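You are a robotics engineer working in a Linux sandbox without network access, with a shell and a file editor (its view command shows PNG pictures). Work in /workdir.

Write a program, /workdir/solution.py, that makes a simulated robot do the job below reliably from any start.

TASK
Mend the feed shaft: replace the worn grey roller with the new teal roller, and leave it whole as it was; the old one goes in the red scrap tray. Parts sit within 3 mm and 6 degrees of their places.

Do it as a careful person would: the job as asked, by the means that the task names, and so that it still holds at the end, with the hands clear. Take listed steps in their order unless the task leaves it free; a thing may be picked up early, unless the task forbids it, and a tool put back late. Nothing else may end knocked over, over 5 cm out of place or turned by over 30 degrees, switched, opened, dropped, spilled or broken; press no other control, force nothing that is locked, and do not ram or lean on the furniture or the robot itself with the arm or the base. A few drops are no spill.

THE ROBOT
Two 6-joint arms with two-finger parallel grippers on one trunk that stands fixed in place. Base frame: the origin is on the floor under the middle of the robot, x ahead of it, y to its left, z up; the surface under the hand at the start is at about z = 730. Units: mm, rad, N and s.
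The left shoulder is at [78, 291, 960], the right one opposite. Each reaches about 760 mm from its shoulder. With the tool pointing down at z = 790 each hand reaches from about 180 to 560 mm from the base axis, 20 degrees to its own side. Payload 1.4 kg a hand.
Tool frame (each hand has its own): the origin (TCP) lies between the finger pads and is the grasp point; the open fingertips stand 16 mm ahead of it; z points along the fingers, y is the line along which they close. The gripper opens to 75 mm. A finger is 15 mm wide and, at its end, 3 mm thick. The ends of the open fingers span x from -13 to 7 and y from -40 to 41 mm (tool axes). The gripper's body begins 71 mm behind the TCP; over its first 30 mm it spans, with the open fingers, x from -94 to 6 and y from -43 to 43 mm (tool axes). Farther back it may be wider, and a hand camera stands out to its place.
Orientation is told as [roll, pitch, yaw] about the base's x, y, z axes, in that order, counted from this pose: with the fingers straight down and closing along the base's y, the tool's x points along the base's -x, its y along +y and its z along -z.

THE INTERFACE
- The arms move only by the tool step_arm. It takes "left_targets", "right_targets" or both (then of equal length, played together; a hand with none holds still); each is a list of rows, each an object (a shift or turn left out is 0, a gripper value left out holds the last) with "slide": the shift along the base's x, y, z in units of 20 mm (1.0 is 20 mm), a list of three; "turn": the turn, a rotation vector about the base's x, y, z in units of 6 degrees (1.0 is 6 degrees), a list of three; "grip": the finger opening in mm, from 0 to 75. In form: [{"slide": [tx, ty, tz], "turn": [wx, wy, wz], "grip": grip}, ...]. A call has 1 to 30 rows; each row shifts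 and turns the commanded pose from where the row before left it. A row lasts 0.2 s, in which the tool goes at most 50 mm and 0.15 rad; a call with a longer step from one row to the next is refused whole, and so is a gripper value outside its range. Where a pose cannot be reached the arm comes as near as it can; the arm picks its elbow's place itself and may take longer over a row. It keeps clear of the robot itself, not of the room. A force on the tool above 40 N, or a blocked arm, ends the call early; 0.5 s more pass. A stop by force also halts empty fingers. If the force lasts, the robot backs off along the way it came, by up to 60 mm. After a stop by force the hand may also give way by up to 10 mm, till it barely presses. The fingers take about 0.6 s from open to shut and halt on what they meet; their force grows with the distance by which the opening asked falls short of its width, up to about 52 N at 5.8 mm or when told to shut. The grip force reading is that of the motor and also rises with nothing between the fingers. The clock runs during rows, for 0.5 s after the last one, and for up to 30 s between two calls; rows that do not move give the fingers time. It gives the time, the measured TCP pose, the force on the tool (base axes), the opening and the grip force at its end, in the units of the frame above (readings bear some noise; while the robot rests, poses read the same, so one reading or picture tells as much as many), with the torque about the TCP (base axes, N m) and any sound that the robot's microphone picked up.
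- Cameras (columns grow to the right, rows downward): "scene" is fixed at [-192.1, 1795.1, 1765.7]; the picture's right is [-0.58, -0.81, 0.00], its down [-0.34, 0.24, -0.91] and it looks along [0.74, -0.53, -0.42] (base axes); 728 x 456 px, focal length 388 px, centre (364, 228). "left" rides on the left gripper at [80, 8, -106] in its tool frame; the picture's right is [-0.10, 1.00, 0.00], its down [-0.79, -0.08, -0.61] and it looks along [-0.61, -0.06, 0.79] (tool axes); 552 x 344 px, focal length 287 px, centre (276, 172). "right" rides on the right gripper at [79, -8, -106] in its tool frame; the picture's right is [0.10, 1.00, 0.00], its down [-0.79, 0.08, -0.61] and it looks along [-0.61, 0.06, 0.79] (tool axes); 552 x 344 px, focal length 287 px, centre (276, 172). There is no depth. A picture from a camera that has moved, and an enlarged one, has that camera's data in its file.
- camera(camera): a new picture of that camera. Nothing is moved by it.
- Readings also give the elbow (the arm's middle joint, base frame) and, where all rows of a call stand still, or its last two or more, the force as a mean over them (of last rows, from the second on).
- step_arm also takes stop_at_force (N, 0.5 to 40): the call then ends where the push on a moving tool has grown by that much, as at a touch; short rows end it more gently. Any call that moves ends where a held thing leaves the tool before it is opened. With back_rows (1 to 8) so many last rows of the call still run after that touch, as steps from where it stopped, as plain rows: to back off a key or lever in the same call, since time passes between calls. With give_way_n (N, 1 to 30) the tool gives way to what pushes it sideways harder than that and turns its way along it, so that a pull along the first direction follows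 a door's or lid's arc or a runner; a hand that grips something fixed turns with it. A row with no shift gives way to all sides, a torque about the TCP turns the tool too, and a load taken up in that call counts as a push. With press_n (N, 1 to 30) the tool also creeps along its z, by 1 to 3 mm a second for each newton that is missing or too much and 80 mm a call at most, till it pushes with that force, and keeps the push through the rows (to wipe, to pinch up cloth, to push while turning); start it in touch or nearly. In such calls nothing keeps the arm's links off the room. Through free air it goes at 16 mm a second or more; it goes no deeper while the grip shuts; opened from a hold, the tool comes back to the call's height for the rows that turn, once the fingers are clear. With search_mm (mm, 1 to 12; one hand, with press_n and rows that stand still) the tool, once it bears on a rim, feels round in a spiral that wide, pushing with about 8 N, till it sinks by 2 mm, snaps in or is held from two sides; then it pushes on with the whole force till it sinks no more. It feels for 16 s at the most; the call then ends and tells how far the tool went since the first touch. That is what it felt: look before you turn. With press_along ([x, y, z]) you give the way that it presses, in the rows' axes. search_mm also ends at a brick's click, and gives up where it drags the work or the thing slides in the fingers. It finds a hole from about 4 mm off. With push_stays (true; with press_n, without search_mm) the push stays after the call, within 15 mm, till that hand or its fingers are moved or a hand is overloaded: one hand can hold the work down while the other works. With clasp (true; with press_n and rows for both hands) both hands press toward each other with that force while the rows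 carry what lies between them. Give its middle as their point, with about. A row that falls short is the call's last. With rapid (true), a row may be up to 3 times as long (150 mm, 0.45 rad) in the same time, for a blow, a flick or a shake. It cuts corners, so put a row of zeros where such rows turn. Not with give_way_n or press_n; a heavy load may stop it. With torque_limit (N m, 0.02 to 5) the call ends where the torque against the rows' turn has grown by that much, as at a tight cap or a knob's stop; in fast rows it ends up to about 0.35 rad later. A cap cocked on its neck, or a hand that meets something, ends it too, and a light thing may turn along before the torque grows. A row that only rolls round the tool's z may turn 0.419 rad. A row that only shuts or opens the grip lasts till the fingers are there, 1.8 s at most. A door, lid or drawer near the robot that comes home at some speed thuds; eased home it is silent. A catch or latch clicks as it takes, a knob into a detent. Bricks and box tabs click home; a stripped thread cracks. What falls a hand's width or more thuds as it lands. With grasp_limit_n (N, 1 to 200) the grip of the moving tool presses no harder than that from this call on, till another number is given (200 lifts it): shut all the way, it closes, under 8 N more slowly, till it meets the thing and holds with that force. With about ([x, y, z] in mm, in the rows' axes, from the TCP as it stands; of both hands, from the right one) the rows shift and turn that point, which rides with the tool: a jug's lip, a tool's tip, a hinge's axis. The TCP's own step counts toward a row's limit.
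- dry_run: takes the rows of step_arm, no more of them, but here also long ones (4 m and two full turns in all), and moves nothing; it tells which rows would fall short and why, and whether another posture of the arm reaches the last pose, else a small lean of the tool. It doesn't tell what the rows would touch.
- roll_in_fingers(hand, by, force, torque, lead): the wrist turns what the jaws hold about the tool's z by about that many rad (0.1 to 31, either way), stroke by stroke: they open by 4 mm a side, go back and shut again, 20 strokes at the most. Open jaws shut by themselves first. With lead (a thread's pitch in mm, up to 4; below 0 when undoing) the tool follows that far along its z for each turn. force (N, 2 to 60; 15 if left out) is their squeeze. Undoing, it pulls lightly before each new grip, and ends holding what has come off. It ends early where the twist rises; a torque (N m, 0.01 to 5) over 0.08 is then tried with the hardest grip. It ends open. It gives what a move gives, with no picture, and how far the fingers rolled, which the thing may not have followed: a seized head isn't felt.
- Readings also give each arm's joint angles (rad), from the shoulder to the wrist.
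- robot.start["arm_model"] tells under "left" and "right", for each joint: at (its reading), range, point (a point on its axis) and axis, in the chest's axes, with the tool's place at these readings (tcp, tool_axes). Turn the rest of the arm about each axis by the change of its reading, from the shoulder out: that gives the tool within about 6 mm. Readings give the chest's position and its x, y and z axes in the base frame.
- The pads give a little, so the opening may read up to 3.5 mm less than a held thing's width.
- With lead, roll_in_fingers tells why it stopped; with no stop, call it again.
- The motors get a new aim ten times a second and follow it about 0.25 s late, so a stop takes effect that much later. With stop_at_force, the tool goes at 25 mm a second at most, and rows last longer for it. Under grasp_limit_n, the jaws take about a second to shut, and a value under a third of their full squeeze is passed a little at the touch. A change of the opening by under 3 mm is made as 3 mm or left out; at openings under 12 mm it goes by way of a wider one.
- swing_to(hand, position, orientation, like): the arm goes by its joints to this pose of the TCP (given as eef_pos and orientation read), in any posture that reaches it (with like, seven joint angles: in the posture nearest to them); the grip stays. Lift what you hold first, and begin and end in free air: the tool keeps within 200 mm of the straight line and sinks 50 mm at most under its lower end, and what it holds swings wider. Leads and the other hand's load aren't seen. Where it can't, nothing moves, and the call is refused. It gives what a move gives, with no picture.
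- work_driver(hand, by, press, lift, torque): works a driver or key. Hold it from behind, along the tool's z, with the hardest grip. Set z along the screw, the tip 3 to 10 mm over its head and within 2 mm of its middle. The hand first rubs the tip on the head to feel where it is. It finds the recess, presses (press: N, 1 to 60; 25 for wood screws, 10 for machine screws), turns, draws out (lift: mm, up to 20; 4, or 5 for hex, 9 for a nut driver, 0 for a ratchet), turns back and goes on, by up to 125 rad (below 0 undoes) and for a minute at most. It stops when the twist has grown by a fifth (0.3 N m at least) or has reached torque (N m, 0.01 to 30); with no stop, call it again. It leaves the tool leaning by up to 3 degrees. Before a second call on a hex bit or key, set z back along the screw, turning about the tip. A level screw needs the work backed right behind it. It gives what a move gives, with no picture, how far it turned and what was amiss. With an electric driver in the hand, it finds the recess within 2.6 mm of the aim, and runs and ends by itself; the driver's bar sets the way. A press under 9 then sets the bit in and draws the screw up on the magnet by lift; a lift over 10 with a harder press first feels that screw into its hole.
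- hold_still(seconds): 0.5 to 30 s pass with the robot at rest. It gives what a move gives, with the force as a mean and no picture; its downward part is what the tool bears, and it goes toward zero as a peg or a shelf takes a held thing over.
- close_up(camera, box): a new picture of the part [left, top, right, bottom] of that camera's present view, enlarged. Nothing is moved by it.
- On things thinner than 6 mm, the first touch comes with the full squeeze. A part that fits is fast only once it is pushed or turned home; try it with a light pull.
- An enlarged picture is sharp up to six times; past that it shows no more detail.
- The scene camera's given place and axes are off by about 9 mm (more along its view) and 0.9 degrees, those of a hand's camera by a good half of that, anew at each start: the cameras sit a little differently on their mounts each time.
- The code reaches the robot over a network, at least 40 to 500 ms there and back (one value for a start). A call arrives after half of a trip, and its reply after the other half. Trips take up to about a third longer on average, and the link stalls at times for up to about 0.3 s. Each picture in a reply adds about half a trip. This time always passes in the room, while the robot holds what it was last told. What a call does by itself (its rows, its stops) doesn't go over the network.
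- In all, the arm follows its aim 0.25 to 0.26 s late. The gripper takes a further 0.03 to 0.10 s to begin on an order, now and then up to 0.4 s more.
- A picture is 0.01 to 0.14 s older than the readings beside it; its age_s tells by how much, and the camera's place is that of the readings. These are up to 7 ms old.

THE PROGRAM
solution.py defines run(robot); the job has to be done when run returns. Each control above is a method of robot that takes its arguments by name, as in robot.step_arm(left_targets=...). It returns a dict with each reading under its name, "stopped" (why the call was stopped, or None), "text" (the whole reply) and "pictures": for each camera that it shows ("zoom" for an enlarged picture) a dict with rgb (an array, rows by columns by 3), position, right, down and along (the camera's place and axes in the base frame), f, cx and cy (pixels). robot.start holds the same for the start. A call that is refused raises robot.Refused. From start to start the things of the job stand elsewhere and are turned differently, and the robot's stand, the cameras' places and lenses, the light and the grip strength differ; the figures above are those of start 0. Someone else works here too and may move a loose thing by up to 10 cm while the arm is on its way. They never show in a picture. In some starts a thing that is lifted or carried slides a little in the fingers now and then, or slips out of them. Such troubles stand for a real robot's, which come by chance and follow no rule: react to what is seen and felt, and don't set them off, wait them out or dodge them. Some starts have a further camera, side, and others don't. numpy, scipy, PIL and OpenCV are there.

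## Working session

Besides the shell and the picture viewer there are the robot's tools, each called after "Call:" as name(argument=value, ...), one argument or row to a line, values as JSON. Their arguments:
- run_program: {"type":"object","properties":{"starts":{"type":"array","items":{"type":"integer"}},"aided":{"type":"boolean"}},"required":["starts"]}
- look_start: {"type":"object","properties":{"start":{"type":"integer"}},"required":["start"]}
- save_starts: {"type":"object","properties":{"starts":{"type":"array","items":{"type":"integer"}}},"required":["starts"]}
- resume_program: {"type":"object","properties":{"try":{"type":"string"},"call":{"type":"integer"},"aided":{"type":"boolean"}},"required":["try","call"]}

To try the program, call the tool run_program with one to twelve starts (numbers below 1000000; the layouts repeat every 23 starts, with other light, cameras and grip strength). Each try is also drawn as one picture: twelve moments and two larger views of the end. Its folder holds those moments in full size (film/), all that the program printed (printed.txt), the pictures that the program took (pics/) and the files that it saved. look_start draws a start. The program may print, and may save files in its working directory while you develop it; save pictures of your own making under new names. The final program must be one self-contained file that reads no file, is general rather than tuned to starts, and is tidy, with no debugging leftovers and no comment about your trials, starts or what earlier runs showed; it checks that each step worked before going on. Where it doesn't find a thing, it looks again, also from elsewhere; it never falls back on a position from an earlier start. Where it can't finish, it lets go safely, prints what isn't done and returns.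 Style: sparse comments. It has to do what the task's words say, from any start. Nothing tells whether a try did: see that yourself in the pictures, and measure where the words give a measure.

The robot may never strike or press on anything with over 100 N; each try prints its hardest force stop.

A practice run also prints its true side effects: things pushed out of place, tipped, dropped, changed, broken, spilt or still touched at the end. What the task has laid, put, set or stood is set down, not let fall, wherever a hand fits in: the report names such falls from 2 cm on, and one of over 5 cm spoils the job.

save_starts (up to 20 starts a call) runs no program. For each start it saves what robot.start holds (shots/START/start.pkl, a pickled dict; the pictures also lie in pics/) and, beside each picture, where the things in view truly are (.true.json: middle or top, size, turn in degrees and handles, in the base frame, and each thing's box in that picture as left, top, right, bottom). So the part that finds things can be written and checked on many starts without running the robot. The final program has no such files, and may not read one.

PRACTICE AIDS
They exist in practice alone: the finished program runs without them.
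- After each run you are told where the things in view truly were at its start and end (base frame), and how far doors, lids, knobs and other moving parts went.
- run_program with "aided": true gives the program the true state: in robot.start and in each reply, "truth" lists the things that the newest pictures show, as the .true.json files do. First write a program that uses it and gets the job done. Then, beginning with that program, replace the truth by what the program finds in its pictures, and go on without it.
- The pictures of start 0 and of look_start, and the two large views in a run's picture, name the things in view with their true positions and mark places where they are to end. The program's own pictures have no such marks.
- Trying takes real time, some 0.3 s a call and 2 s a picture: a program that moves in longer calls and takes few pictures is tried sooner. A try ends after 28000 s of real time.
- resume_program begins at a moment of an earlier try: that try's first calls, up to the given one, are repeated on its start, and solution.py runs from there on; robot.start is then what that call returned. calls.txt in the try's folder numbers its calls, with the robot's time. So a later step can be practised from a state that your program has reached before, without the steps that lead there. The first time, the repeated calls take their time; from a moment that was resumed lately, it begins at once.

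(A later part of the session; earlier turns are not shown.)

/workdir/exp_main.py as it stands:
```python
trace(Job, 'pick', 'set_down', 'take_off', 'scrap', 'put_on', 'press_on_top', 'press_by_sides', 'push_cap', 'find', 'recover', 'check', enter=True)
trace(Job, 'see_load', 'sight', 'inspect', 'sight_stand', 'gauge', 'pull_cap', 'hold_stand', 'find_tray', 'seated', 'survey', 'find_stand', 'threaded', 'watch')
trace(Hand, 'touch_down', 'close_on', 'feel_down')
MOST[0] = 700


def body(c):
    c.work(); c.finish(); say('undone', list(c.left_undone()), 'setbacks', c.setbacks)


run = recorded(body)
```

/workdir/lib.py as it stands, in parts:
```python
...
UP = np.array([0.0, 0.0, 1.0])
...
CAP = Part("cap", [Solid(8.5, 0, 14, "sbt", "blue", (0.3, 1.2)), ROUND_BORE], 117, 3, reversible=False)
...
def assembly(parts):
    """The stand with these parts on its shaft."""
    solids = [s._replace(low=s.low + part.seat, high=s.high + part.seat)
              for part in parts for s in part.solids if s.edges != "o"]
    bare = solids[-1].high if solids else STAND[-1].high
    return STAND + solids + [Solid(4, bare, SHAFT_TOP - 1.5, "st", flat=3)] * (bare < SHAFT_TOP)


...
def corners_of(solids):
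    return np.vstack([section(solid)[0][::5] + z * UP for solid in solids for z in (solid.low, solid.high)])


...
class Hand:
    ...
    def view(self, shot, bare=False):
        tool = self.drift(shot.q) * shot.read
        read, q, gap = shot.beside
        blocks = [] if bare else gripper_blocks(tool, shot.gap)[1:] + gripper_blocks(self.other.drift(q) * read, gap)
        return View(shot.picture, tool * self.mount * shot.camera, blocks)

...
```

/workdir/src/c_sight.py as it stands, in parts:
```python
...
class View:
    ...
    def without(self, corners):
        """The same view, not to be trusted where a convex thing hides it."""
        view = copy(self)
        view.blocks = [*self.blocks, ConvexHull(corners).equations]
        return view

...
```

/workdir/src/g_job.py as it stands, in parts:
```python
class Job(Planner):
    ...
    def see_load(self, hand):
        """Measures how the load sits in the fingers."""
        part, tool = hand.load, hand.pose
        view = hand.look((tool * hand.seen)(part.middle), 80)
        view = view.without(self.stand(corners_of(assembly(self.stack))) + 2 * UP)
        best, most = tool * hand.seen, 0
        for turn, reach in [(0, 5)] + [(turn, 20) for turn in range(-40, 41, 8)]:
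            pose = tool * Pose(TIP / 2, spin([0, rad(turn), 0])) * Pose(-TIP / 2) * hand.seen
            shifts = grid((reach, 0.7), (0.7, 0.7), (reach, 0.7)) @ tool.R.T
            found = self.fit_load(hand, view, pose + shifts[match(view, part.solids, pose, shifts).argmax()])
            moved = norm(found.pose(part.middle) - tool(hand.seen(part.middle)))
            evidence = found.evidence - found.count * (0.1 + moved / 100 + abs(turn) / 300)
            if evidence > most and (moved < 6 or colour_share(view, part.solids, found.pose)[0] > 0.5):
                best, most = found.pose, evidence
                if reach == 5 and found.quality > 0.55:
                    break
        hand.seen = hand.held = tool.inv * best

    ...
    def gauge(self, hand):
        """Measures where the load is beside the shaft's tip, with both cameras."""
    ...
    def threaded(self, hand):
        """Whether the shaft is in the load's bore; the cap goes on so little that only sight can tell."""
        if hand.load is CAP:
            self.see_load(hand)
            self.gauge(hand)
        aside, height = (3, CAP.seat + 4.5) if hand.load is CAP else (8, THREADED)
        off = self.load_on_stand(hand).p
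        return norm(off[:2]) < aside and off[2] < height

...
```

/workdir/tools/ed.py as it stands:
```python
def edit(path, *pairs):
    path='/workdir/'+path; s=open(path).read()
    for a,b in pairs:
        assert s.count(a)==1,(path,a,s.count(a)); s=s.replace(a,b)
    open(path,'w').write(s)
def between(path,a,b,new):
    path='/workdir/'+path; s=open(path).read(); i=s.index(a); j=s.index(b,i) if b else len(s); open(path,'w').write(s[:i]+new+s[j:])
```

```bash
cd /workdir; python3 - <<'E'
exec(open('/tmp/ed.py').read())
edit('src/g_job.py',
('''        view = view.without(self.stand(corners_of(assembly(self.stack))) + 2 * UP)
''',''),
('''        if hand.load is CAP:
            self.see_load(hand)
            self.gauge(hand)
''','''        if hand.load is CAP:
            self.gauge(hand)
'''))
E
./build.sh devlib.py exp_main.py; /tmp/fk.sh 0-4 5-9 | cut -c1-200; cat > /tmp/post.sh <<'E'
#!/bin/bash
# post.sh NNN: makes log.txt the printed.txt of that batch
for d in /workdir/runs/$1_*; do [ -f $d/log.txt ] && cp $d/log.txt $d/printed.txt; done
E
chmod +x /tmp/post.sh; cp /tmp/post.sh /tmp/yt.py /tmp/cc*.py /tmp/gk*.py tools/
```

```text
0 ok picks 10 [160, 132, 104, 188] calls 201 t 412 cpu 5 
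1 ok picks 11 [104, 118, 76, 62, 188] calls 214 t 435 cpu 7 
2 ok picks 11 [192, 91, 160, 33, 162] calls 214 t 439 cpu 7 HIT leaflet right @pick<pick
3 ok picks 11 [118, 188, 132, 76, 90] calls 214 t 438 cpu 7 
4 ok picks 11 [118, 230, 174, 76, 160] calls 215 t 443 cpu 7 
5 ok picks 11 [90, 118, 76, 174, 159] calls 214 t 432 cpu 6 
6 ok picks 10 [160, 118, 90, 76] calls 202 t 409 cpu 6 
7 ok picks 11 [160, 90, 62, 118, 62] calls 216 t 446 cpu 7 
8 ok picks 11 [104, 118, 76, 62, 48] calls 216 t 439 cpu 7 
9 ok picks 11 [184, 55, 65, 144, 95] calls 214 t 434 cpu 7 
```

Call:
run_program(
  starts=[31,37,38,49,51,48,46,47,52,53,54,55],
  aided=true,
)

```text
start 31: the program ran to its end; ended at 706 s after 375 calls; force stops 0; side effects: none; picture: runs/045_start31/film.png
truly, at the start (base frame, mm): feed shaft stand middle [479.0, 37.0, 792.0], turned -136.0 degrees; new teal roller middle [434.0, -271.0, 754.0], turned 71.0 degrees; shaft spacer middle [479.0, 37.0, 798.0], turned -136.0 degrees; feed roller middle [479.0, 37.0, 819.0], turned -136.0 degrees; drive gear middle [479.0, 37.0, 839.0], turned -136.0 degrees; retaining cap middle [479.0, 37.0, 854.0], turned -136.0 degrees; worn grey roller middle [481.0, 34.0, 775.0], turned -136.0 degrees; scrap top [546.0, 205.0, 734.0], turned -114.0 degrees; red scrap tray middle [546.0, 205.0, 746.0], turned -114.0 degrees; roller board middle [505.0, -227.0, 734.0], turned -105.0 degrees
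truly, at the end (base frame, mm): feed shaft stand middle [479.0, 37.0, 792.0], turned -136.0 degrees; bronze bush middle [479.0, 37.0, 755.0], turned -136.0 degrees; new teal roller middle [482.0, 35.0, 775.0], turned -113.0 degrees; shaft spacer middle [480.0, 37.0, 798.0], turned -141.0 degrees; feed roller middle [479.0, 37.0, 819.0], turned -136.0 degrees; drive gear middle [479.0, 37.0, 839.0], turned -135.0 degrees; retaining cap middle [479.0, 37.0, 854.0], turned -133.0 degrees; worn grey roller middle [550.0, 207.0, 749.0], turned -101.0 degrees; scrap top [547.0, 205.0, 734.0], turned -114.0 degrees; roller board middle [505.0, -227.0, 734.0], turned -105.0 degrees; red scrap tray middle [547.0, 205.0, 746.0], turned -114.0 degrees
[375] undone [] setbacks 0

start 37: the program ran to its end; ended at 538 s after 339 calls; force stops 0; side effects: none; picture: runs/045_start37/film.png
truly, at the start (base frame, mm): feed shaft stand middle [473.0, 148.0, 792.0], turned -91.0 degrees; new teal roller middle [398.0, -24.0, 754.0], turned 161.0 degrees; shaft spacer middle [473.0, 148.0, 798.0], turned -91.0 degrees; feed roller middle [473.0, 148.0, 819.0], turned -91.0 degrees; drive gear middle [473.0, 148.0, 839.0], turned -91.0 degrees; retaining cap middle [473.0, 148.0, 854.0], turned -91.0 degrees; worn grey roller middle [476.0, 148.0, 775.0], turned -91.0 degrees; scrap top [422.0, 336.0, 734.0], turned -95.0 degrees; roller board middle [380.0, -96.0, 734.0], turned -73.0 degrees; red scrap tray middle [422.0, 336.0, 746.0], turned -95.0 degrees; feed shaft leaflet middle [665.0, 167.0, 863.0], turned -95.0 degrees
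truly, at the end (base frame, mm): feed shaft stand middle [473.0, 148.0, 792.0], turned -91.0 degrees; bronze bush middle [472.0, 149.0, 755.0], turned -89.0 degrees; new teal roller middle [476.0, 149.0, 775.0], turned -90.0 degrees; shaft spacer middle [473.0, 149.0, 798.0], turned -89.0 degrees; feed roller middle [473.0, 148.0, 819.0], turned -90.0 degrees; drive gear middle [472.0, 149.0, 839.0], turned -75.0 degrees; retaining cap middle [473.0, 148.0, 854.0], turned -94.0 degrees; worn grey roller middle [424.0, 339.0, 749.0], turned -61.0 degrees; scrap top [424.0, 336.0, 734.0], turned -95.0 degrees; red scrap tray middle [424.0, 336.0, 746.0], turned -95.0 degrees; roller board middle [381.0, -96.0, 734.0], turned -73.0 degrees
[339] undone [] setbacks 0

start 38: the program ran to its end; ended at 582 s after 333 calls; force stops 0; side effects: none; picture: runs/045_start38/film.png
truly, at the start (base frame, mm): feed shaft stand middle [470.0, 191.0, 792.0], turned -55.0 degrees; new teal roller middle [450.0, -90.0, 754.0], turned 39.0 degrees; shaft spacer middle [470.0, 191.0, 798.0], turned -55.0 degrees; feed roller middle [470.0, 191.0, 819.0], turned -55.0 degrees; drive gear middle [470.0, 191.0, 839.0], turned -55.0 degrees; retaining cap middle [470.0, 191.0, 854.0], turned -55.0 degrees; worn grey roller middle [473.0, 193.0, 775.0], turned -55.0 degrees; scrap top [521.0, 351.0, 734.0], turned -72.0 degrees; roller board middle [502.0, -15.0, 734.0], turned -82.0 degrees; red scrap tray middle [521.0, 351.0, 746.0], turned -72.0 degrees
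truly, at the end (base frame, mm): feed shaft stand middle [470.0, 191.0, 792.0], turned -54.0 degrees; new teal roller middle [474.0, 193.0, 775.0], turned -55.0 degrees; shaft spacer middle [471.0, 191.0, 798.0], turned -57.0 degrees; feed roller middle [470.0, 191.0, 819.0], turned -54.0 degrees; drive gear middle [470.0, 191.0, 839.0], turned -55.0 degrees; retaining cap middle [470.0, 191.0, 854.0], turned -54.0 degrees; worn grey roller middle [521.0, 354.0, 749.0], turned 7.0 degrees; scrap top [523.0, 351.0, 734.0], turned -72.0 degrees; red scrap tray middle [523.0, 351.0, 746.0], turned -72.0 degrees
[333] undone [] setbacks 0

start 49: the program ran to its end; ended at 564 s after 343 calls; force stops 0; side effects: none; picture: runs/045_start49/film.png
truly, at the start (base frame, mm): feed shaft stand middle [466.0, -89.0, 792.0], turned -143.0 degrees; new teal roller middle [435.0, -288.0, 754.0], turned -26.0 degrees; shaft spacer middle [466.0, -89.0, 798.0], turned -143.0 degrees; feed roller middle [466.0, -89.0, 819.0], turned -143.0 degrees; drive gear middle [466.0, -89.0, 839.0], turned -143.0 degrees; retaining cap middle [466.0, -89.0, 854.0], turned -143.0 degrees; worn grey roller middle [468.0, -92.0, 775.0], turned -143.0 degrees; scrap top [541.0, 163.0, 734.0], turned -92.0 degrees; roller board middle [465.0, -308.0, 734.0], turned -84.0 degrees; red scrap tray middle [541.0, 163.0, 746.0], turned -92.0 degrees
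truly, at the end (base frame, mm): feed shaft stand middle [467.0, -89.0, 792.0], turned -143.0 degrees; bronze bush middle [467.0, -88.0, 755.0], turned -143.0 degrees; new teal roller middle [469.0, -92.0, 775.0], turned -143.0 degrees; shaft spacer middle [467.0, -89.0, 798.0], turned -143.0 degrees; feed roller middle [466.0, -89.0, 819.0], turned -142.0 degrees; drive gear middle [467.0, -88.0, 839.0], turned -143.0 degrees; retaining cap middle [467.0, -89.0, 854.0], turned -143.0 degrees; worn grey roller middle [543.0, 165.0, 749.0], turned -106.0 degrees; scrap top [542.0, 163.0, 734.0], turned -92.0 degrees; roller board middle [465.0, -308.0, 734.0], turned -84.0 degrees; red scrap tray middle [542.0, 163.0, 746.0], turned -92.0 degrees
[343] undone [] setbacks 0

start 51: the program ran to its end; ended at 551 s after 358 calls; force stops 0; side effects: none; picture: runs/045_start51/film.png
truly, at the start (base frame, mm): feed shaft stand middle [464.0, 80.0, 792.0], turned -99.0 degrees; new teal roller middle [591.0, -199.0, 752.0], turned 153.0 degrees; feed roller middle [464.0, 80.0, 819.0], turned -99.0 degrees; drive gear middle [464.0, 80.0, 839.0], turned -99.0 degrees; retaining cap middle [464.0, 80.0, 854.0], turned -99.0 degrees; worn grey roller middle [467.0, 79.0, 775.0], turned -99.0 degrees; scrap top [513.0, 288.0, 734.0], turned -78.0 degrees; red scrap tray middle [513.0, 288.0, 746.0], turned -78.0 degrees; roller board middle [490.0, -129.0, 734.0], turned -80.0 degrees
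truly, at the end (base frame, mm): feed shaft stand middle [464.0, 80.0, 792.0], turned -99.0 degrees; bronze bush middle [465.0, 80.0, 755.0], turned -100.0 degrees; new teal roller middle [468.0, 80.0, 775.0], turned -99.0 degrees; shaft spacer middle [464.0, 80.0, 798.0], turned -99.0 degrees; feed roller middle [464.0, 81.0, 819.0], turned -100.0 degrees; drive gear middle [464.0, 80.0, 839.0], turned -98.0 degrees; retaining cap middle [464.0, 80.0, 854.0], turned -103.0 degrees; worn grey roller middle [517.0, 288.0, 749.0], turned -69.0 degrees; scrap top [515.0, 288.0, 734.0], turned -78.0 degrees; red scrap tray middle [515.0, 288.0, 746.0], turned -78.0 degrees; roller board middle [491.0, -128.0, 734.0], turned -80.0 degrees
[358] undone [] setbacks 0

start 48: the program ran to its end; ended at 587 s after 382 calls; force stops 0; side effects: none; picture: runs/045_start48/film.png
truly, at the start (base frame, mm): feed shaft stand middle [419.0, -61.0, 792.0], turned -51.0 degrees; new teal roller middle [602.0, -52.0, 754.0], turned 120.0 degrees; shaft spacer middle [419.0, -61.0, 798.0], turned -51.0 degrees; feed roller middle [419.0, -61.0, 819.0], turned -51.0 degrees; drive gear middle [419.0, -61.0, 839.0], turned -51.0 degrees; retaining cap middle [419.0, -61.0, 854.0], turned -51.0 degrees; worn grey roller middle [422.0, -58.0, 775.0], turned -51.0 degrees; scrap top [302.0, 103.0, 734.0], turned -43.0 degrees; red scrap tray middle [302.0, 103.0, 746.0], turned -43.0 degrees; roller board middle [614.0, -139.0, 734.0], turned -32.0 degrees; feed shaft leaflet middle [674.0, 176.0, 863.0], turned -47.0 degrees
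truly, at the end (base frame, mm): feed shaft stand middle [419.0, -57.0, 792.0], turned -46.0 degrees; bronze bush middle [420.0, -57.0, 755.0], turned -46.0 degrees; new teal roller middle [422.0, -55.0, 775.0], turned -47.0 degrees; shaft spacer middle [420.0, -58.0, 798.0], turned -50.0 degrees; feed roller middle [420.0, -58.0, 819.0], turned -47.0 degrees; drive gear middle [419.0, -57.0, 839.0], turned -46.0 degrees; retaining cap middle [419.0, -57.0, 854.0], turned -58.0 degrees; worn grey roller middle [305.0, 108.0, 749.0], turned -60.0 degrees; scrap top [303.0, 101.0, 734.0], turned -43.0 degrees; red scrap tray middle [303.0, 101.0, 746.0], turned -43.0 degrees
Setback: the gear isn't where it was
[382] undone [] setbacks 1

start 46: the program ran to its end; ended at 557 s after 323 calls; force stops 0; side effects: none; picture: runs/045_start46/film.png
truly, at the start (base frame, mm): feed shaft stand middle [500.0, 103.0, 792.0], turned -129.0 degrees; new teal roller middle [428.0, -133.0, 754.0], turned -110.0 degrees; feed roller middle [500.0, 103.0, 819.0], turned -129.0 degrees; drive gear middle [500.0, 103.0, 839.0], turned -129.0 degrees; retaining cap middle [500.0, 103.0, 854.0], turned -129.0 degrees; worn grey roller middle [503.0, 101.0, 775.0], turned -129.0 degrees; scrap top [490.0, 319.0, 734.0], turned -73.0 degrees; red scrap tray middle [490.0, 319.0, 746.0], turned -73.0 degrees; roller board middle [407.0, -167.0, 734.0], turned -85.0 degrees
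truly, at the end (base frame, mm): feed shaft stand middle [500.0, 103.0, 792.0], turned -128.0 degrees; bronze bush middle [501.0, 103.0, 755.0], turned -127.0 degrees; new teal roller middle [503.0, 101.0, 775.0], turned -130.0 degrees; shaft spacer middle [501.0, 103.0, 798.0], turned -132.0 degrees; feed roller middle [501.0, 103.0, 819.0], turned -126.0 degrees; drive gear middle [500.0, 103.0, 839.0], turned -128.0 degrees; retaining cap middle [500.0, 103.0, 854.0], turned -129.0 degrees; worn grey roller middle [492.0, 321.0, 749.0], turned -83.0 degrees; scrap top [491.0, 319.0, 734.0], turned -73.0 degrees; red scrap tray middle [491.0, 319.0, 746.0], turned -73.0 degrees; roller board middle [407.0, -167.0, 734.0], turned -85.0 degrees
[323] undone [] setbacks 0

start 47: the program ran to its end; ended at 624 s after 354 calls; force stops 0; side effects: none; picture: runs/045_start47/film.png
truly, at the start (base frame, mm): feed shaft stand middle [480.0, 20.0, 792.0], turned -81.0 degrees; new teal roller middle [491.0, -262.0, 754.0], turned -4.0 degrees; drive gear middle [480.0, 20.0, 839.0], turned -81.0 degrees; retaining cap middle [480.0, 20.0, 854.0], turned -81.0 degrees; worn grey roller middle [484.0, 20.0, 775.0], turned -81.0 degrees; scrap top [521.0, 194.0, 734.0], turned -125.0 degrees; red scrap tray middle [521.0, 194.0, 746.0], turned -125.0 degrees; roller board middle [546.0, -271.0, 734.0], turned -97.0 degrees
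truly, at the end (base frame, mm): feed shaft stand middle [481.0, 20.0, 792.0], turned -81.0 degrees; bronze bush middle [481.0, 19.0, 755.0], turned -80.0 degrees; new teal roller middle [484.0, 20.0, 775.0], turned -80.0 degrees; shaft spacer middle [481.0, 19.0, 798.0], turned -77.0 degrees; feed roller middle [481.0, 19.0, 819.0], turned -80.0 degrees; drive gear middle [481.0, 19.0, 839.0], turned -80.0 degrees; retaining cap middle [481.0, 20.0, 854.0], turned -81.0 degrees; worn grey roller middle [522.0, 199.0, 749.0], turned -14.0 degrees; scrap top [521.0, 194.0, 734.0], turned -125.0 degrees; red scrap tray middle [521.0, 194.0, 746.0], turned -125.0 degrees; roller board middle [546.0, -271.0, 734.0], turned -97.0 degrees
[354] undone [] setbacks 0

start 52: the program ran to its end; ended at 525 s after 319 calls; force stops 0; side effects: none; picture: runs/045_start52/film.png
truly, at the start (base frame, mm): feed shaft stand middle [513.0, 86.0, 792.0], turned -44.0 degrees; new teal roller middle [388.0, -211.0, 754.0], turned -142.0 degrees; shaft spacer middle [513.0, 86.0, 798.0], turned -44.0 degrees; feed roller middle [513.0, 86.0, 819.0], turned -44.0 degrees; drive gear middle [513.0, 86.0, 839.0], turned -44.0 degrees; retaining cap middle [513.0, 86.0, 854.0], turned -44.0 degrees; worn grey roller middle [515.0, 89.0, 775.0], turned -44.0 degrees; scrap top [440.0, 284.0, 734.0], turned -126.0 degrees; red scrap tray middle [440.0, 284.0, 746.0], turned -126.0 degrees; roller board middle [426.0, -188.0, 734.0], turned -72.0 degrees
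truly, at the end (base frame, mm): feed shaft stand middle [513.0, 86.0, 792.0], turned -44.0 degrees; bronze bush middle [513.0, 86.0, 755.0], turned -43.0 degrees; new teal roller middle [516.0, 89.0, 775.0], turned -43.0 degrees; shaft spacer middle [513.0, 86.0, 798.0], turned -38.0 degrees; feed roller middle [513.0, 86.0, 819.0], turned -43.0 degrees; drive gear middle [513.0, 87.0, 839.0], turned -44.0 degrees; retaining cap middle [513.0, 86.0, 854.0], turned -40.0 degrees; worn grey roller middle [440.0, 290.0, 749.0], turned -3.0 degrees; scrap top [441.0, 284.0, 734.0], turned -126.0 degrees; red scrap tray middle [441.0, 284.0, 746.0], turned -126.0 degrees; roller board middle [425.0, -188.0, 734.0], turned -72.0 degrees
truly, parts that move: teal kit box lid turns from 90 (shut) to 0 (open) degrees: -0 at the start, -0 to -0 on the way, -0 at the end
[319] undone [] setbacks 0

start 53: the program ran to its end; ended at 630 s after 382 calls; force stops 0; side effects: none; picture: runs/045_start53/film.png
truly, at the start (base frame, mm): feed shaft stand middle [526.0, 65.0, 792.0], turned -85.0 degrees; new teal roller middle [446.0, -215.0, 754.0], turned 74.0 degrees; shaft spacer middle [526.0, 65.0, 798.0], turned -85.0 degrees; feed roller middle [526.0, 65.0, 819.0], turned -85.0 degrees; drive gear middle [526.0, 65.0, 839.0], turned -85.0 degrees; retaining cap middle [526.0, 65.0, 854.0], turned -85.0 degrees; worn grey roller middle [530.0, 65.0, 775.0], turned -85.0 degrees; scrap top [453.0, 281.0, 734.0], turned -117.0 degrees; roller board middle [457.0, -127.0, 734.0], turned -93.0 degrees; red scrap tray middle [453.0, 281.0, 746.0], turned -117.0 degrees
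truly, at the end (base frame, mm): feed shaft stand middle [526.0, 65.0, 792.0], turned -85.0 degrees; bronze bush middle [526.0, 65.0, 755.0], turned -85.0 degrees; new teal roller middle [530.0, 65.0, 775.0], turned -88.0 degrees; shaft spacer middle [526.0, 65.0, 798.0], turned -84.0 degrees; feed roller middle [526.0, 65.0, 819.0], turned -85.0 degrees; drive gear middle [527.0, 65.0, 839.0], turned -86.0 degrees; retaining cap middle [526.0, 65.0, 854.0], turned -84.0 degrees; worn grey roller middle [454.0, 284.0, 749.0], turned -69.0 degrees; scrap top [455.0, 281.0, 734.0], turned -117.0 degrees; red scrap tray middle [455.0, 281.0, 746.0], turned -117.0 degrees; roller board middle [457.0, -127.0, 734.0], turned -93.0 degrees
Setback: the new teal roller isn't where it was
[382] undone [] setbacks 1

start 54: the program ran to its end; ended at 558 s after 342 calls; force stops 0; side effects: none; picture: runs/045_start54/film.png
truly, at the start (base frame, mm): feed shaft stand middle [479.0, 37.0, 792.0], turned -136.0 degrees; new teal roller middle [434.0, -271.0, 754.0], turned 71.0 degrees; shaft spacer middle [479.0, 37.0, 798.0], turned -136.0 degrees; feed roller middle [479.0, 37.0, 819.0], turned -136.0 degrees; drive gear middle [479.0, 37.0, 839.0], turned -136.0 degrees; retaining cap middle [479.0, 37.0, 854.0], turned -136.0 degrees; worn grey roller middle [481.0, 34.0, 775.0], turned -136.0 degrees; scrap top [546.0, 205.0, 734.0], turned -114.0 degrees; roller board middle [505.0, -227.0, 734.0], turned -105.0 degrees; red scrap tray middle [546.0, 205.0, 746.0], turned -114.0 degrees
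truly, at the end (base frame, mm): feed shaft stand middle [479.0, 37.0, 792.0], turned -135.0 degrees; bronze bush middle [479.0, 36.0, 755.0], turned -136.0 degrees; new teal roller middle [481.0, 34.0, 775.0], turned -136.0 degrees; shaft spacer middle [479.0, 37.0, 798.0], turned -136.0 degrees; feed roller middle [479.0, 37.0, 819.0], turned -136.0 degrees; drive gear middle [479.0, 37.0, 839.0], turned -142.0 degrees; retaining cap middle [479.0, 37.0, 854.0], turned -137.0 degrees; worn grey roller middle [551.0, 208.0, 749.0], turned -96.0 degrees; scrap top [548.0, 205.0, 734.0], turned -114.0 degrees; roller board middle [505.0, -227.0, 734.0], turned -105.0 degrees; red scrap tray middle [548.0, 205.0, 746.0], turned -114.0 degrees
[342] undone [] setbacks 0

start 55: the program ran to its end; ended at 509 s after 325 calls; force stops 0; side effects: none; picture: runs/045_start55/film.png
truly, at the start (base frame, mm): feed shaft stand middle [442.0, 64.0, 792.0], turned -77.0 degrees; new teal roller middle [645.0, -123.0, 754.0], turned 156.0 degrees; shaft spacer middle [442.0, 64.0, 798.0], turned -77.0 degrees; feed roller middle [442.0, 64.0, 819.0], turned -77.0 degrees; drive gear middle [442.0, 64.0, 839.0], turned -77.0 degrees; retaining cap middle [442.0, 64.0, 854.0], turned -77.0 degrees; worn grey roller middle [446.0, 65.0, 775.0], turned -77.0 degrees; scrap top [304.0, 193.0, 734.0], turned -33.0 degrees; red scrap tray middle [304.0, 193.0, 746.0], turned -33.0 degrees
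truly, at the end (base frame, mm): feed shaft stand middle [443.0, 64.0, 792.0], turned -76.0 degrees; new teal roller middle [446.0, 65.0, 775.0], turned -75.0 degrees; shaft spacer middle [443.0, 64.0, 798.0], turned -82.0 degrees; feed roller middle [443.0, 64.0, 819.0], turned -78.0 degrees; drive gear middle [443.0, 64.0, 839.0], turned -77.0 degrees; retaining cap middle [443.0, 64.0, 854.0], turned -77.0 degrees; worn grey roller middle [314.0, 199.0, 749.0], turned -69.0 degrees; scrap top [304.0, 192.0, 734.0], turned -33.0 degrees; red scrap tray middle [304.0, 192.0, 746.0], turned -33.0 degrees
[325] undone [] setbacks 0
```

```bash
cd /workdir; ls; ls runs | tail -20; cat /tmp/post.sh; cat /tmp/yt.py; cat /tmp/pl.sh
```

```text
build.sh
devlib.py
devlib_old.py
exp.py
exp_main.py
explib.py
fake.py
kin.py
lib.py
mont.py
pics
rp.py
rp_old.py
runs
shots
solution.py
src
start0
tools
v
vis0.py
044_start40
044_start42
044_start46
044_start47
044_start48
044_start49
044_start50
044_start51
045_start31
045_start37
045_start38
045_start46
045_start47
045_start48
045_start49
045_start51
045_start52
045_start53
045_start54
045_start55
#!/bin/bash
# post.sh NNN: makes log.txt the printed.txt of that batch
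for d in /workdir/runs/$1_*; do [ -f $d/log.txt ] && cp $d/log.txt $d/printed.txt; done
"""true yaw of stand / teal / gear from the time the teal is on"""
import pickle,sys,re,numpy as np
for run in sys.argv[1:]:
    log=pickle.load(open('/workdir/runs/'+run+'/rec.pkl','rb')); last={}; out=[]
    ev={}
    for l in open('/workdir/runs/'+run+'/printed.txt'):
        m=re.match(r'\[(\d+)\] (take_off \w+|pick . \w+|put_on|push_cap|press_\w+|check)',l)
        if m: ev[int(m.group(1))]=m.group(2).replace('take_off ','off-').replace('pick L ','').replace('pick R ','R-')
    stand=None
    for i,(n,kw,r) in enumerate(log):
        T={t['name']:t for t in r.get('truth',[]) if 'centre' in t}
        stand=T.get('feed shaft stand',stand)
        for name,tag in (('feed shaft stand','S'),('new teal roller','t'),('drive gear','g'),('worn grey roller','w')):
            t=T.get(name)
            if t and stand and np.hypot(*(np.array(t['centre'])-stand['centre'])[:2])<6 and t['centre'][2]<(845 if tag!='t' and tag!='w' else 780):
                v=t['yaw'] if tag=='S' else (t['yaw']-s0+180)%360-180
                if tag=='S' and 'S' not in last: s0=v
                if tag=='S': v-=s0
                if abs(last.get(tag,99)-v)>=2 : out.append('%d%s%+d'%(i,tag,v)); last[tag]=v
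        if i in ev: out.append('|'+ev[i])
    print(run,' '.join(out))
#!/bin/bash
# pl.sh RUN from to
grep -vE '^  ! [0-9]+ stops so far[^|]*$' /workdir/runs/$1/printed.txt | sed -E 's/ *\| stops so far: [0-9]+, the hardest at [0-9]+ N//; s/stops so far: [0-9]+, the hardest at [0-9]+ N \| //; s/  +/ /g' | awk -v a=${2:-0} -v b=${3:-9999} '{ if (match($0,/[0-9]+/) && ($0 ~ /^\[/ || $0 ~ /^ !/)) n=substr($0,RSTART,RLENGTH)+0; if (n>=a && n<=b) print }' | cut -c1-170
```

```bash
cd /workdir; wc -l src/*; cat src/g_job.py
```

```text
  178 src/a_base.py
  224 src/b_shapes.py
  438 src/c_sight.py
  227 src/d_hand.py
  256 src/e_cell.py
  239 src/f_plan.py
  399 src/g_job.py
 1961 total
class Job(Planner):
    def __init__(self, robot):
        super().__init__(robot)
        self.watched = False

    @staticmethod
    def fit_load(hand, view, start):
        """The load may slide between the pads; it is taken to have swung there only where that is plain."""
        spread = (3, 3, 0.001, 0.03 if hand.load.flatted else 0.001)
        steady = fit([view], hand.load.solids, start, spread)
        swung = fit([view], hand.load.solids, steady.pose, spread, hinge=hand.pose.R[:, 1])
        angle, gain = norm(swung.pose.axis - steady.pose.axis), swung.evidence - steady.evidence
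        return swung if angle > rad(4) and gain > 0.08 * steady.count else steady

    def see_load(self, hand):
        """Measures how the load sits in the fingers."""
        part, tool = hand.load, hand.pose
        view = hand.look((tool * hand.seen)(part.middle), 80)
        best, most = tool * hand.seen, 0
        for turn, reach in [(0, 5)] + [(turn, 20) for turn in range(-40, 41, 8)]:
            pose = tool * Pose(TIP / 2, spin([0, rad(turn), 0])) * Pose(-TIP / 2) * hand.seen
            shifts = grid((reach, 0.7), (0.7, 0.7), (reach, 0.7)) @ tool.R.T
            found = self.fit_load(hand, view, pose + shifts[match(view, part.solids, pose, shifts).argmax()])
            moved = norm(found.pose(part.middle) - tool(hand.seen(part.middle)))
            evidence = found.evidence - found.count * (0.1 + moved / 100 + abs(turn) / 300)
            if evidence > most and (moved < 6 or colour_share(view, part.solids, found.pose)[0] > 0.5):
                best, most = found.pose, evidence
                if reach == 5 and found.quality > 0.55:
                    break
        hand.seen = hand.held = tool.inv * best

    def sight(self, hand, part):
        """Updates the pose of a loose part from close by, and tells whether it is still there."""
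        place = self.places[part]
        view = hand.look(place(part.middle), 100)
        turn = 0.1 if part.flatted or abs(place.axis[2]) < 0.9 else 0.001
        found = track(view, part.solids, place, 22, (8, 1.5, 0.002, turn))
        if found and norm(found.p - place.p) < (8 if part is GEAR else 15):
            self.places[part] = found.turned(tooth_phase(view, found)) if part is GEAR and stands(found) else found
        else:
            self.lose(part, (found or place)(part.middle))
        return part in self.places

    def pick(self, hand, part, grasp):
        hand.grip(grasp.width + OPENING)
        hand.travel(self.places[part] * grasp.tool + 45 * UP)
        if not self.sight(hand, part):
            raise Trouble(f"the {part.name} isn't where it was")
        place = self.places[part]
        tool = place * grasp.tool
        self.lose(part, place(part.middle))
        hand.move(tool + 32 * UP, step=12)
        hand.approach(tool, 10 * UP)
        hand.close_on(part, place, grasp.width)
        hand.move(tool + 40 * UP, step=12)
        self.see_load(hand)

    def lower(self, hand, place, clearance):
        """Lowers the load from a clearance above the place, and lets go once it bears on something."""
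        part, axes = hand.load, hand.carrying(place).R
        hand.travel(hand.carrying(place) + (clearance + 20) * UP)
        self.see_load(hand)
        if not stands(place):
            place = part.resting(part.foot(place), axes @ hand.held.R)
        hand.move(hand.carrying(place) + clearance * UP, step=5)
        if hand.touch_down(hand.carrying(place)) > 14:
            self.avoided.append(place(part.middle))
            raise Trouble(f"something is in the way of the {part.name}")
        self.places[part] = part.resting(part.foot(hand.pose * hand.held), settled(part, place.R))
        hand.grip(hand.gap + OPENING)
        hand.move(hand.pose + 48 * UP, step=15)

    def set_down(self, hand, place):
        part = hand.load
        self.lower(hand, place, 12)
        key_unsure = part is GEAR and WORN not in self.stack
        if key_unsure or not (stands(place) and self.sight(hand, part)):
            self.lose(part, place(part.middle))
            self.find(part)

    def park(self, hand):
        part = hand.load
        for pitch in all_release_pitches(part, hand.held) + [rad(25)]:
            for place in self.landings(hand, part, hand.held, hand.gap, pitch, self.spots(part)):
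                return self.set_down(hand, place)
        raise Trouble(f"there is no room for the {part.name}")

    def fetch(self, part):
        """Picks a part up in a way that suits where it belongs, standing it elsewhere first if need be."""
        for _ in range(5):
            taker = self.taker(part, self.places[part], self.suiting(part))
            if taker:
                hand, grasp, self.places[part] = taker
                self.pick(hand, part, grasp)
                return hand
            hand, grasp, place = self.plan_relay(part)
            self.pick(hand, part, grasp)
            self.set_down(hand, place)
        raise Trouble(f"the {part.name} can't be taken the right way round")

    def hold_stand(self, hand):
        """Brings the shut fingertips onto the stand's foot and returns their pose."""
        tool = self.holding_pose(hand)
        way = heading(bearing(tool.axis))
        hand.grip(0)
        hand.travel(tool + (90 * UP - 60 * way), alone=False)
        hand.approach(tool + 3 * UP, 8 * UP - 12 * way, 2)
        for force in (5, 15):
            hand.move(tool, push=-force * UP, step=5, learn=0)
        return tool

    def free_stand(self, hand, tool):
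        way = heading(bearing(tool.axis))
        hand.move(tool + 3 * UP, step=5)
        hand.move(tool + (10 * UP - 15 * way), tool + (90 * UP - 90 * way))
        hand.grip(75)
        hand.withdraw()

    def pull_cap(self, hand, holding):
        tool = hand.pose
        for force in range(4, 56, 3):
            if force % 9 == 4 and hand.other.force[2] < 28:
                hand.other.move(holding, push=-(24 + force / 2) * UP, step=5, learn=0)
            hand.move(tool + force / 6 * UP, push=force * UP, step=3, learn=0, rest=2)
            if hand.pose.p[2] - tool.p[2] > 12:
                return self.sounds.append("pop")
        raise Trouble("the cap doesn't come off")

    def reach_for(self, part):
        """Brings the left hand's open fingers up to the topmost part on the shaft, and returns their grasp."""
        for hand, grasp in self.shaft_grasps(part, [self.left]):
            hand.grip(grasp.width + OPENING)
            tool = self.seat(part) * grasp.tool
            hand.travel(tool - 50 * heading(facing(tool)))
            self.sight_stand(hand)
            return grasp
        raise Trouble("the shaft is out of reach")

    def take_hold(self, part, grasp):
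        tool = self.seat(part) * grasp.tool
        self.left.approach(tool, -12 * heading(facing(tool)))
        self.left.close_on(part, self.seat(part), grasp.width)
        self.stack.pop()

    def take_off(self, part):
        """Lifts the topmost part off the shaft with the left hand; for the cap, the right one holds the stand down."""
        hand, grasp = self.left, self.reach_for(part)
        if part is CAP:
            holding = self.hold_stand(hand.other)
            self.sight_stand(hand)
            self.take_hold(part, grasp)
            self.pull_cap(hand, holding)
            hand.move(hand.carrying(self.seat(part, SHAFT_TOP + 35)), step=10)
            self.free_stand(hand.other, holding)
        else:
            self.take_hold(part, grasp)
            hand.slide(hand.carrying(self.seat(part, SHAFT_TOP + 12)))
            hand.move(hand.carrying(self.seat(part, SHAFT_TOP + 35)), step=10)
        return hand

    def scrap(self, hand):
        self.see_load(hand)
        self.lower(hand, self.landing_in_tray(hand), 34)
        self.find_tray(hand)

    @property
    def scrapped(self):
        return (WORN in self.places and self.tray is not None
                and norm((self.places[WORN](WORN.middle) - self.tray)[:2]) < 50)

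    def load_on_stand(self, hand):
        return self.stand.inv * hand.pose * hand.held

    def correction(self, view, part, place):
        """What puts a camera right against the stand; the part at its place hides some of that."""
        view, shape = view.without(place(part.corners)), assembly(self.stack)
        found = fit([view], shape, hunt(view, shape, self.stand, 6), (2, 1, 0.004, 0.002), prior=self.stand)
        if found.quality < 0.3:
            raise Trouble("the shaft isn't where it was")
        return self.stand * found.pose.inv

    def gauge(self, hand):
        """Measures where the load is beside the shaft's tip, with both cameras."""
        part, place = hand.load, hand.pose * hand.seen
        view = hand.look(place.p - 20 * UP, 150)
        correction = self.correction(view, part, place)
        place = correction * place
        if self.watched:
            side_view = hand.other.look(self.stand(75 * UP), 175)
            side_view.camera = self.correction(side_view, part, place) * side_view.camera
            place = cross_check(correction(view.camera.p), side_view, part, place)
        hand.held = Pose(hand.pose.inv(place.p), hand.seen.R)

    def align(self, hand, turn):
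        """Brings the load's bore over the shaft's tip."""
        def above(height):
            return hand.carrying(self.seat(hand.load, SHAFT_TOP + height).turned(turn))

        hand.move(hand.pose + UP * max(SHAFT_TOP + 8 - self.load_on_stand(hand).p[2], 0), above(14), step=5)
        self.see_load(hand)
        hand.move(above(9), step=4)
        self.gauge(hand)
        for _ in range(4):
            hand.approach(above(4), 8 * UP, tries=1)
            self.gauge(hand)
            off = self.load_on_stand(hand)
            if norm(off.p[:2]) < 1.7 and norm(off.axis[:2]) < 0.035:
                return

    def threaded(self, hand):
        """Whether the shaft is in the load's bore; the cap goes on so little that only sight can tell."""
        if hand.load is CAP:
            self.gauge(hand)
        aside, height = (3, CAP.seat + 4.5) if hand.load is CAP else (8, THREADED)
        off = self.load_on_stand(hand).p
        return norm(off[:2]) < aside and off[2] < height

    def thread(self, hand):
        part = hand.load
        for turn in (0, 0, 0) + (11, -11, 22, -22) * part.keyed:
            self.align(hand, rad(turn))
            for force, search in ((4, {}), (7, {}), (5, {"search_mm": 3.5})):
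                if self.load_on_stand(hand).p[2] > max(THREADED, part.seat + 3.5):
                    hand.feel_down(force, 0 if search else min(SHAFT_TOP - part.seat, 20), **search)
            if self.threaded(hand):
                return
        raise Trouble(f"the {part.name} doesn't go onto the shaft")

    def push_cap(self, hand, tool, most):
        """Pushes ever harder till the cap snaps home, then works it round in case it is down but cocked."""
        pushes = [(force, 0 * UP) for force in range(4, most + 1, 4)]
        pushes += [(12, 3 * heading(facing(tool) + way)) for way in rad([0, 90, 180, 270, 0])]
        for force, aside in pushes:
            if not self.cap_fast and hand.pose.p[2] > tool.p[2] - 18:
                hand.move(tool + (aside - force / 8 * UP), push=-force * UP, step=3, learn=0, rest=2)
        for _ in range(2):
            hand.move(hand.pose + 2 * UP, step=3, learn=0)

    def sink(self, hand):
        """Lowers a threaded load to its seat; where it binds, a lighter grip lets it line up with the shaft."""
        for attempt in range(4):
            depth = self.load_on_stand(hand).p[2] - hand.load.seat
            if depth < 3:
                return
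            if attempt:
                hand.squeeze(20)
                hand.rock(hand.carrying(self.seat(hand.load, hand.load.seat + depth + 2)), UP, rad(3))
            hand.feel_down(5 + attempt, depth)

    def leave_on_shaft(self, hand):
        """Seats a threaded load, lets go, backs away and looks whether it sits as it should."""
        part = hand.load
        if part is CAP:
            self.push_cap(hand, hand.carrying(self.seat(part)), 24)
        else:
            self.sink(hand)
        self.lose(part, self.stand.p)
        hand.grip(hand.gap + OPENING)
        hand.move(hand.pose + 7 * UP, hand.pose + (7 * UP - 50 * heading(facing(hand.pose))), step=15)
        if not self.seated(self.sight_stand(hand), part):
            raise Trouble(f"the {part.name} isn't on its seat")
        self.stack.append(part)

    def watch(self, hand, lookout):
        try:
            hand.travel(lookout, alone=False)
        except Trouble:
            return False
        self.sight_stand(hand)
        return True

    def put_on(self, hand):
        tools = [hand.carrying(self.seat(hand.load, height)) for height in (SHAFT_TOP + 28, SHAFT_TOP, hand.load.seat)]
        hand.travel(tools[0])
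        hand.other.grip(75)
        lookouts = islice(self.lookouts(hand, tools, hand.gap + OPENING), 3)
        self.watched = any(self.watch(hand.other, lookout) for lookout in lookouts)
        if not self.watched:
            hand.other.withdraw()
        self.thread(hand)
        self.leave_on_shaft(hand)

    def press_on_top(self):
        hand, top = self.left, (CAP.seat + CAP.length + 2) * UP
        yaw = hand.yaw_to(self.stand.p)
        above = self.stand(top + 50 * UP)
        pitch = next((pitch for pitch in rad([15, 22, 30]) if hand.arm.reaches(tip_at(above, yaw, pitch))), rad(36))
        hand.travel(tip_at(self.stand(top + 25 * UP), yaw, pitch) - 25 * heading(yaw))
        hand.grip(0)
        self.sight_stand(hand)
        tool = tip_at(self.stand(top), yaw, pitch) + 0.5 * heading(yaw)
        hand.approach(tool + 3 * UP, 9 * UP)
        self.push_cap(hand, tool, 36)
        hand.move(tool + 2 * UP, tool + 25 * UP, step=5)
        hand.grip(75)

    def press_by_sides(self):
        self.take_hold(CAP, self.reach_for(CAP))
        self.leave_on_shaft(self.left)

    def fasten_cap(self):
        for press in (self.press_on_top, self.press_by_sides) * 2:
            if not self.cap_fast:
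                press()
        if not self.cap_fast:
            self.take_off(CAP)
            raise Trouble("the cap doesn't snap home")

    def retreat(self, hand):
        """Gets the hand clear of whatever it was at; a load on the shaft stays there."""
        if hand.lost_load:
            self.lose(hand.load, hand.pose.p)
            hand.load = None
        if hand.load and (self.cap_fast if hand.load is CAP else self.threaded(hand)):
            self.leave_on_shaft(hand)
        tool = hand.pose
        if not hand.load and self.stand and norm((tool.p - self.stand.p)[:2]) < 45 and tool.p[2] < TABLE + 145:
            way = unit(tool.axis * [1, 1, 0])
            hand.move(tool + 4 * UP, tool + (10 * UP - 55 * way), tool + (60 * UP - 100 * way), step=8, learn=0)
        hand.move(hand.pose + UP * max(TABLE + 185 - hand.pose.p[2], 0), step=15, learn=0)
        if not hand.load:
            hand.grip(75)

    def recover(self):
        for hand in self.hands:
            self.retreat(hand)
        if self.table:
            self.find_stand()
            for hand in self.hands:
                if hand.load:
                    self.park(hand)

    def step(self):
        """Does the next thing, and tells whether the job is done."""
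        if not self.table:
            self.survey()
        elif lost := [part for part in [WORN] + MENDED if self.is_lost(part)]:
            self.find(lost[0])
        elif WORN in self.stack[:-1]:
            self.park(self.take_off(self.stack[-1]))
        elif not self.scrapped:
            self.find_tray(self.left)
            self.scrap(self.take_off(WORN) if WORN in self.stack else self.fetch(WORN))
        elif self.stack != MENDED:
            self.put_on(self.fetch(MENDED[len(self.stack)]))
        elif not self.cap_fast:
            self.fasten_cap()
        else:
            return self.check()
        return False

    def check(self):
        """A last look at the shaft and the tray."""
        self.find_stand()
        tray = self.tray
        self.find_tray(self.left)
        if norm(self.tray - tray) > 15:
            self.lose(WORN, self.tray)
        return self.scrapped

    def left_undone(self):
        if not self.scrapped:
            yield "the worn roller isn't in the scrap tray"
        for part in MENDED:
            if part not in self.stack:
                yield f"the {part.name} isn't on the shaft"
        if CAP in self.stack and not self.cap_fast:
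            yield "the cap isn't pressed home"

    def work(self):
        troubled = False
        while self.setbacks < 12:
            try:
                if troubled:
                    self.recover()
                troubled = False
                if self.step():
                    return
            except (Trouble, ValueError) as trouble:
                print("Setback:", trouble)
                self.setbacks += 1
                troubled = True

    def finish(self):
        """Puts down whatever is still held and takes the hands clear."""
        for action, hand in product((self.retreat, self.park) * 3 + (Hand.withdraw,), self.hands):
            try:
                if hand.load or action != self.park:
                    action(hand)
            except (Trouble, ValueError) as trouble:
                print("Setback:", trouble)


def run(robot):
    job = Job(robot)
    job.work()
    job.finish()
    undone = list(job.left_undone())
    print("Not done: " + "; ".join(undone) if undone else "Done: the shaft is mended and the worn roller scrapped.")
```

```bash
cd /workdir; /tmp/post.sh 045; python3 /tmp/yt.py $(ls runs | grep ^045)
```

```text
045_start31 0S+0 0g+0 0w+0 |off-cap |off-gear |off-feed |off-spacer |off-grey |R-teal |R-teal |put_on 208t+23 |spacer |put_on |feed |put_on |gear |put_on |cap |put_on |push_cap |check
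045_start37 0S+0 0g+0 0w+0 |off-cap |off-gear 84g+2 |off-feed |off-spacer 126w+2 |off-grey |teal |put_on 185t+1 |spacer |put_on |feed |put_on |gear |put_on |cap |put_on 309g+15 |push_cap |check
045_start38 0S+0 0g+0 0w+0 |off-cap |off-gear |off-feed |off-spacer |off-grey |R-teal |teal |put_on 190t+0 |spacer |put_on |feed |put_on |gear |put_on |cap |put_on |push_cap |check
045_start46 0S+0 0g+0 0w+0 |off-cap |off-gear |off-feed 94w+2 |off-spacer |off-grey |teal |put_on 174t-1 |spacer |put_on |feed |put_on |gear |put_on |cap |put_on |push_cap |check
045_start47 0S+0 0g+0 0w+0 |off-cap |off-gear |off-feed |off-spacer |off-grey |R-teal |teal |put_on 203t+0 |spacer |put_on |feed |put_on |gear |put_on |cap |put_on |push_cap |check
045_start48 0S+0 0g+0 0w+0 |off-cap 63S+3 63g+3 63w+3 66w+5 67S+5 67g+5 |off-gear |off-feed |off-spacer |off-grey |R-teal |R-teal |put_on 202t+4 |spacer |put_on |feed |put_on |gear |gear |put_on |cap |put_on |push_cap |check
045_start49 0S+0 0g+0 0w+0 |off-cap |off-gear |off-feed |off-spacer |off-grey |R-teal |R-teal |put_on 201t+0 |spacer |put_on |feed |put_on |gear |put_on |cap |put_on |push_cap |check
045_start51 0S+0 0g+0 0w+0 |off-cap |off-gear |off-feed |off-spacer |off-grey |R-teal |R-teal |put_on 201t+0 |spacer |put_on |feed |put_on |gear |put_on |cap |put_on |push_cap |check
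045_start52 0S+0 0g+0 0w+0 |off-cap |off-gear |off-feed |off-spacer |off-grey |R-teal |put_on 176t+0 |spacer |put_on |feed |put_on |gear |put_on |cap |put_on |push_cap |check
045_start53 0S+0 0g+0 0w+0 |off-cap |off-gear |off-feed |off-spacer |off-grey |R-teal |R-teal |teal |put_on 224t-4 |spacer |put_on |feed |put_on |gear |put_on |cap |put_on |push_cap |check
045_start54 0S+0 0g+0 0w+0 |off-cap |off-gear |off-feed |off-spacer |off-grey |R-teal |R-teal |put_on 196t+0 197t-2 |spacer |put_on |feed |put_on |gear |put_on 285t+0 |cap |put_on 312g-7 |push_cap |check
045_start55 0S+0 0g+0 0w+0 |off-cap |off-gear |off-feed |off-spacer |off-grey |R-teal |put_on 176t+2 |spacer |put_on |feed |put_on |gear |put_on |cap |put_on |push_cap |check
```

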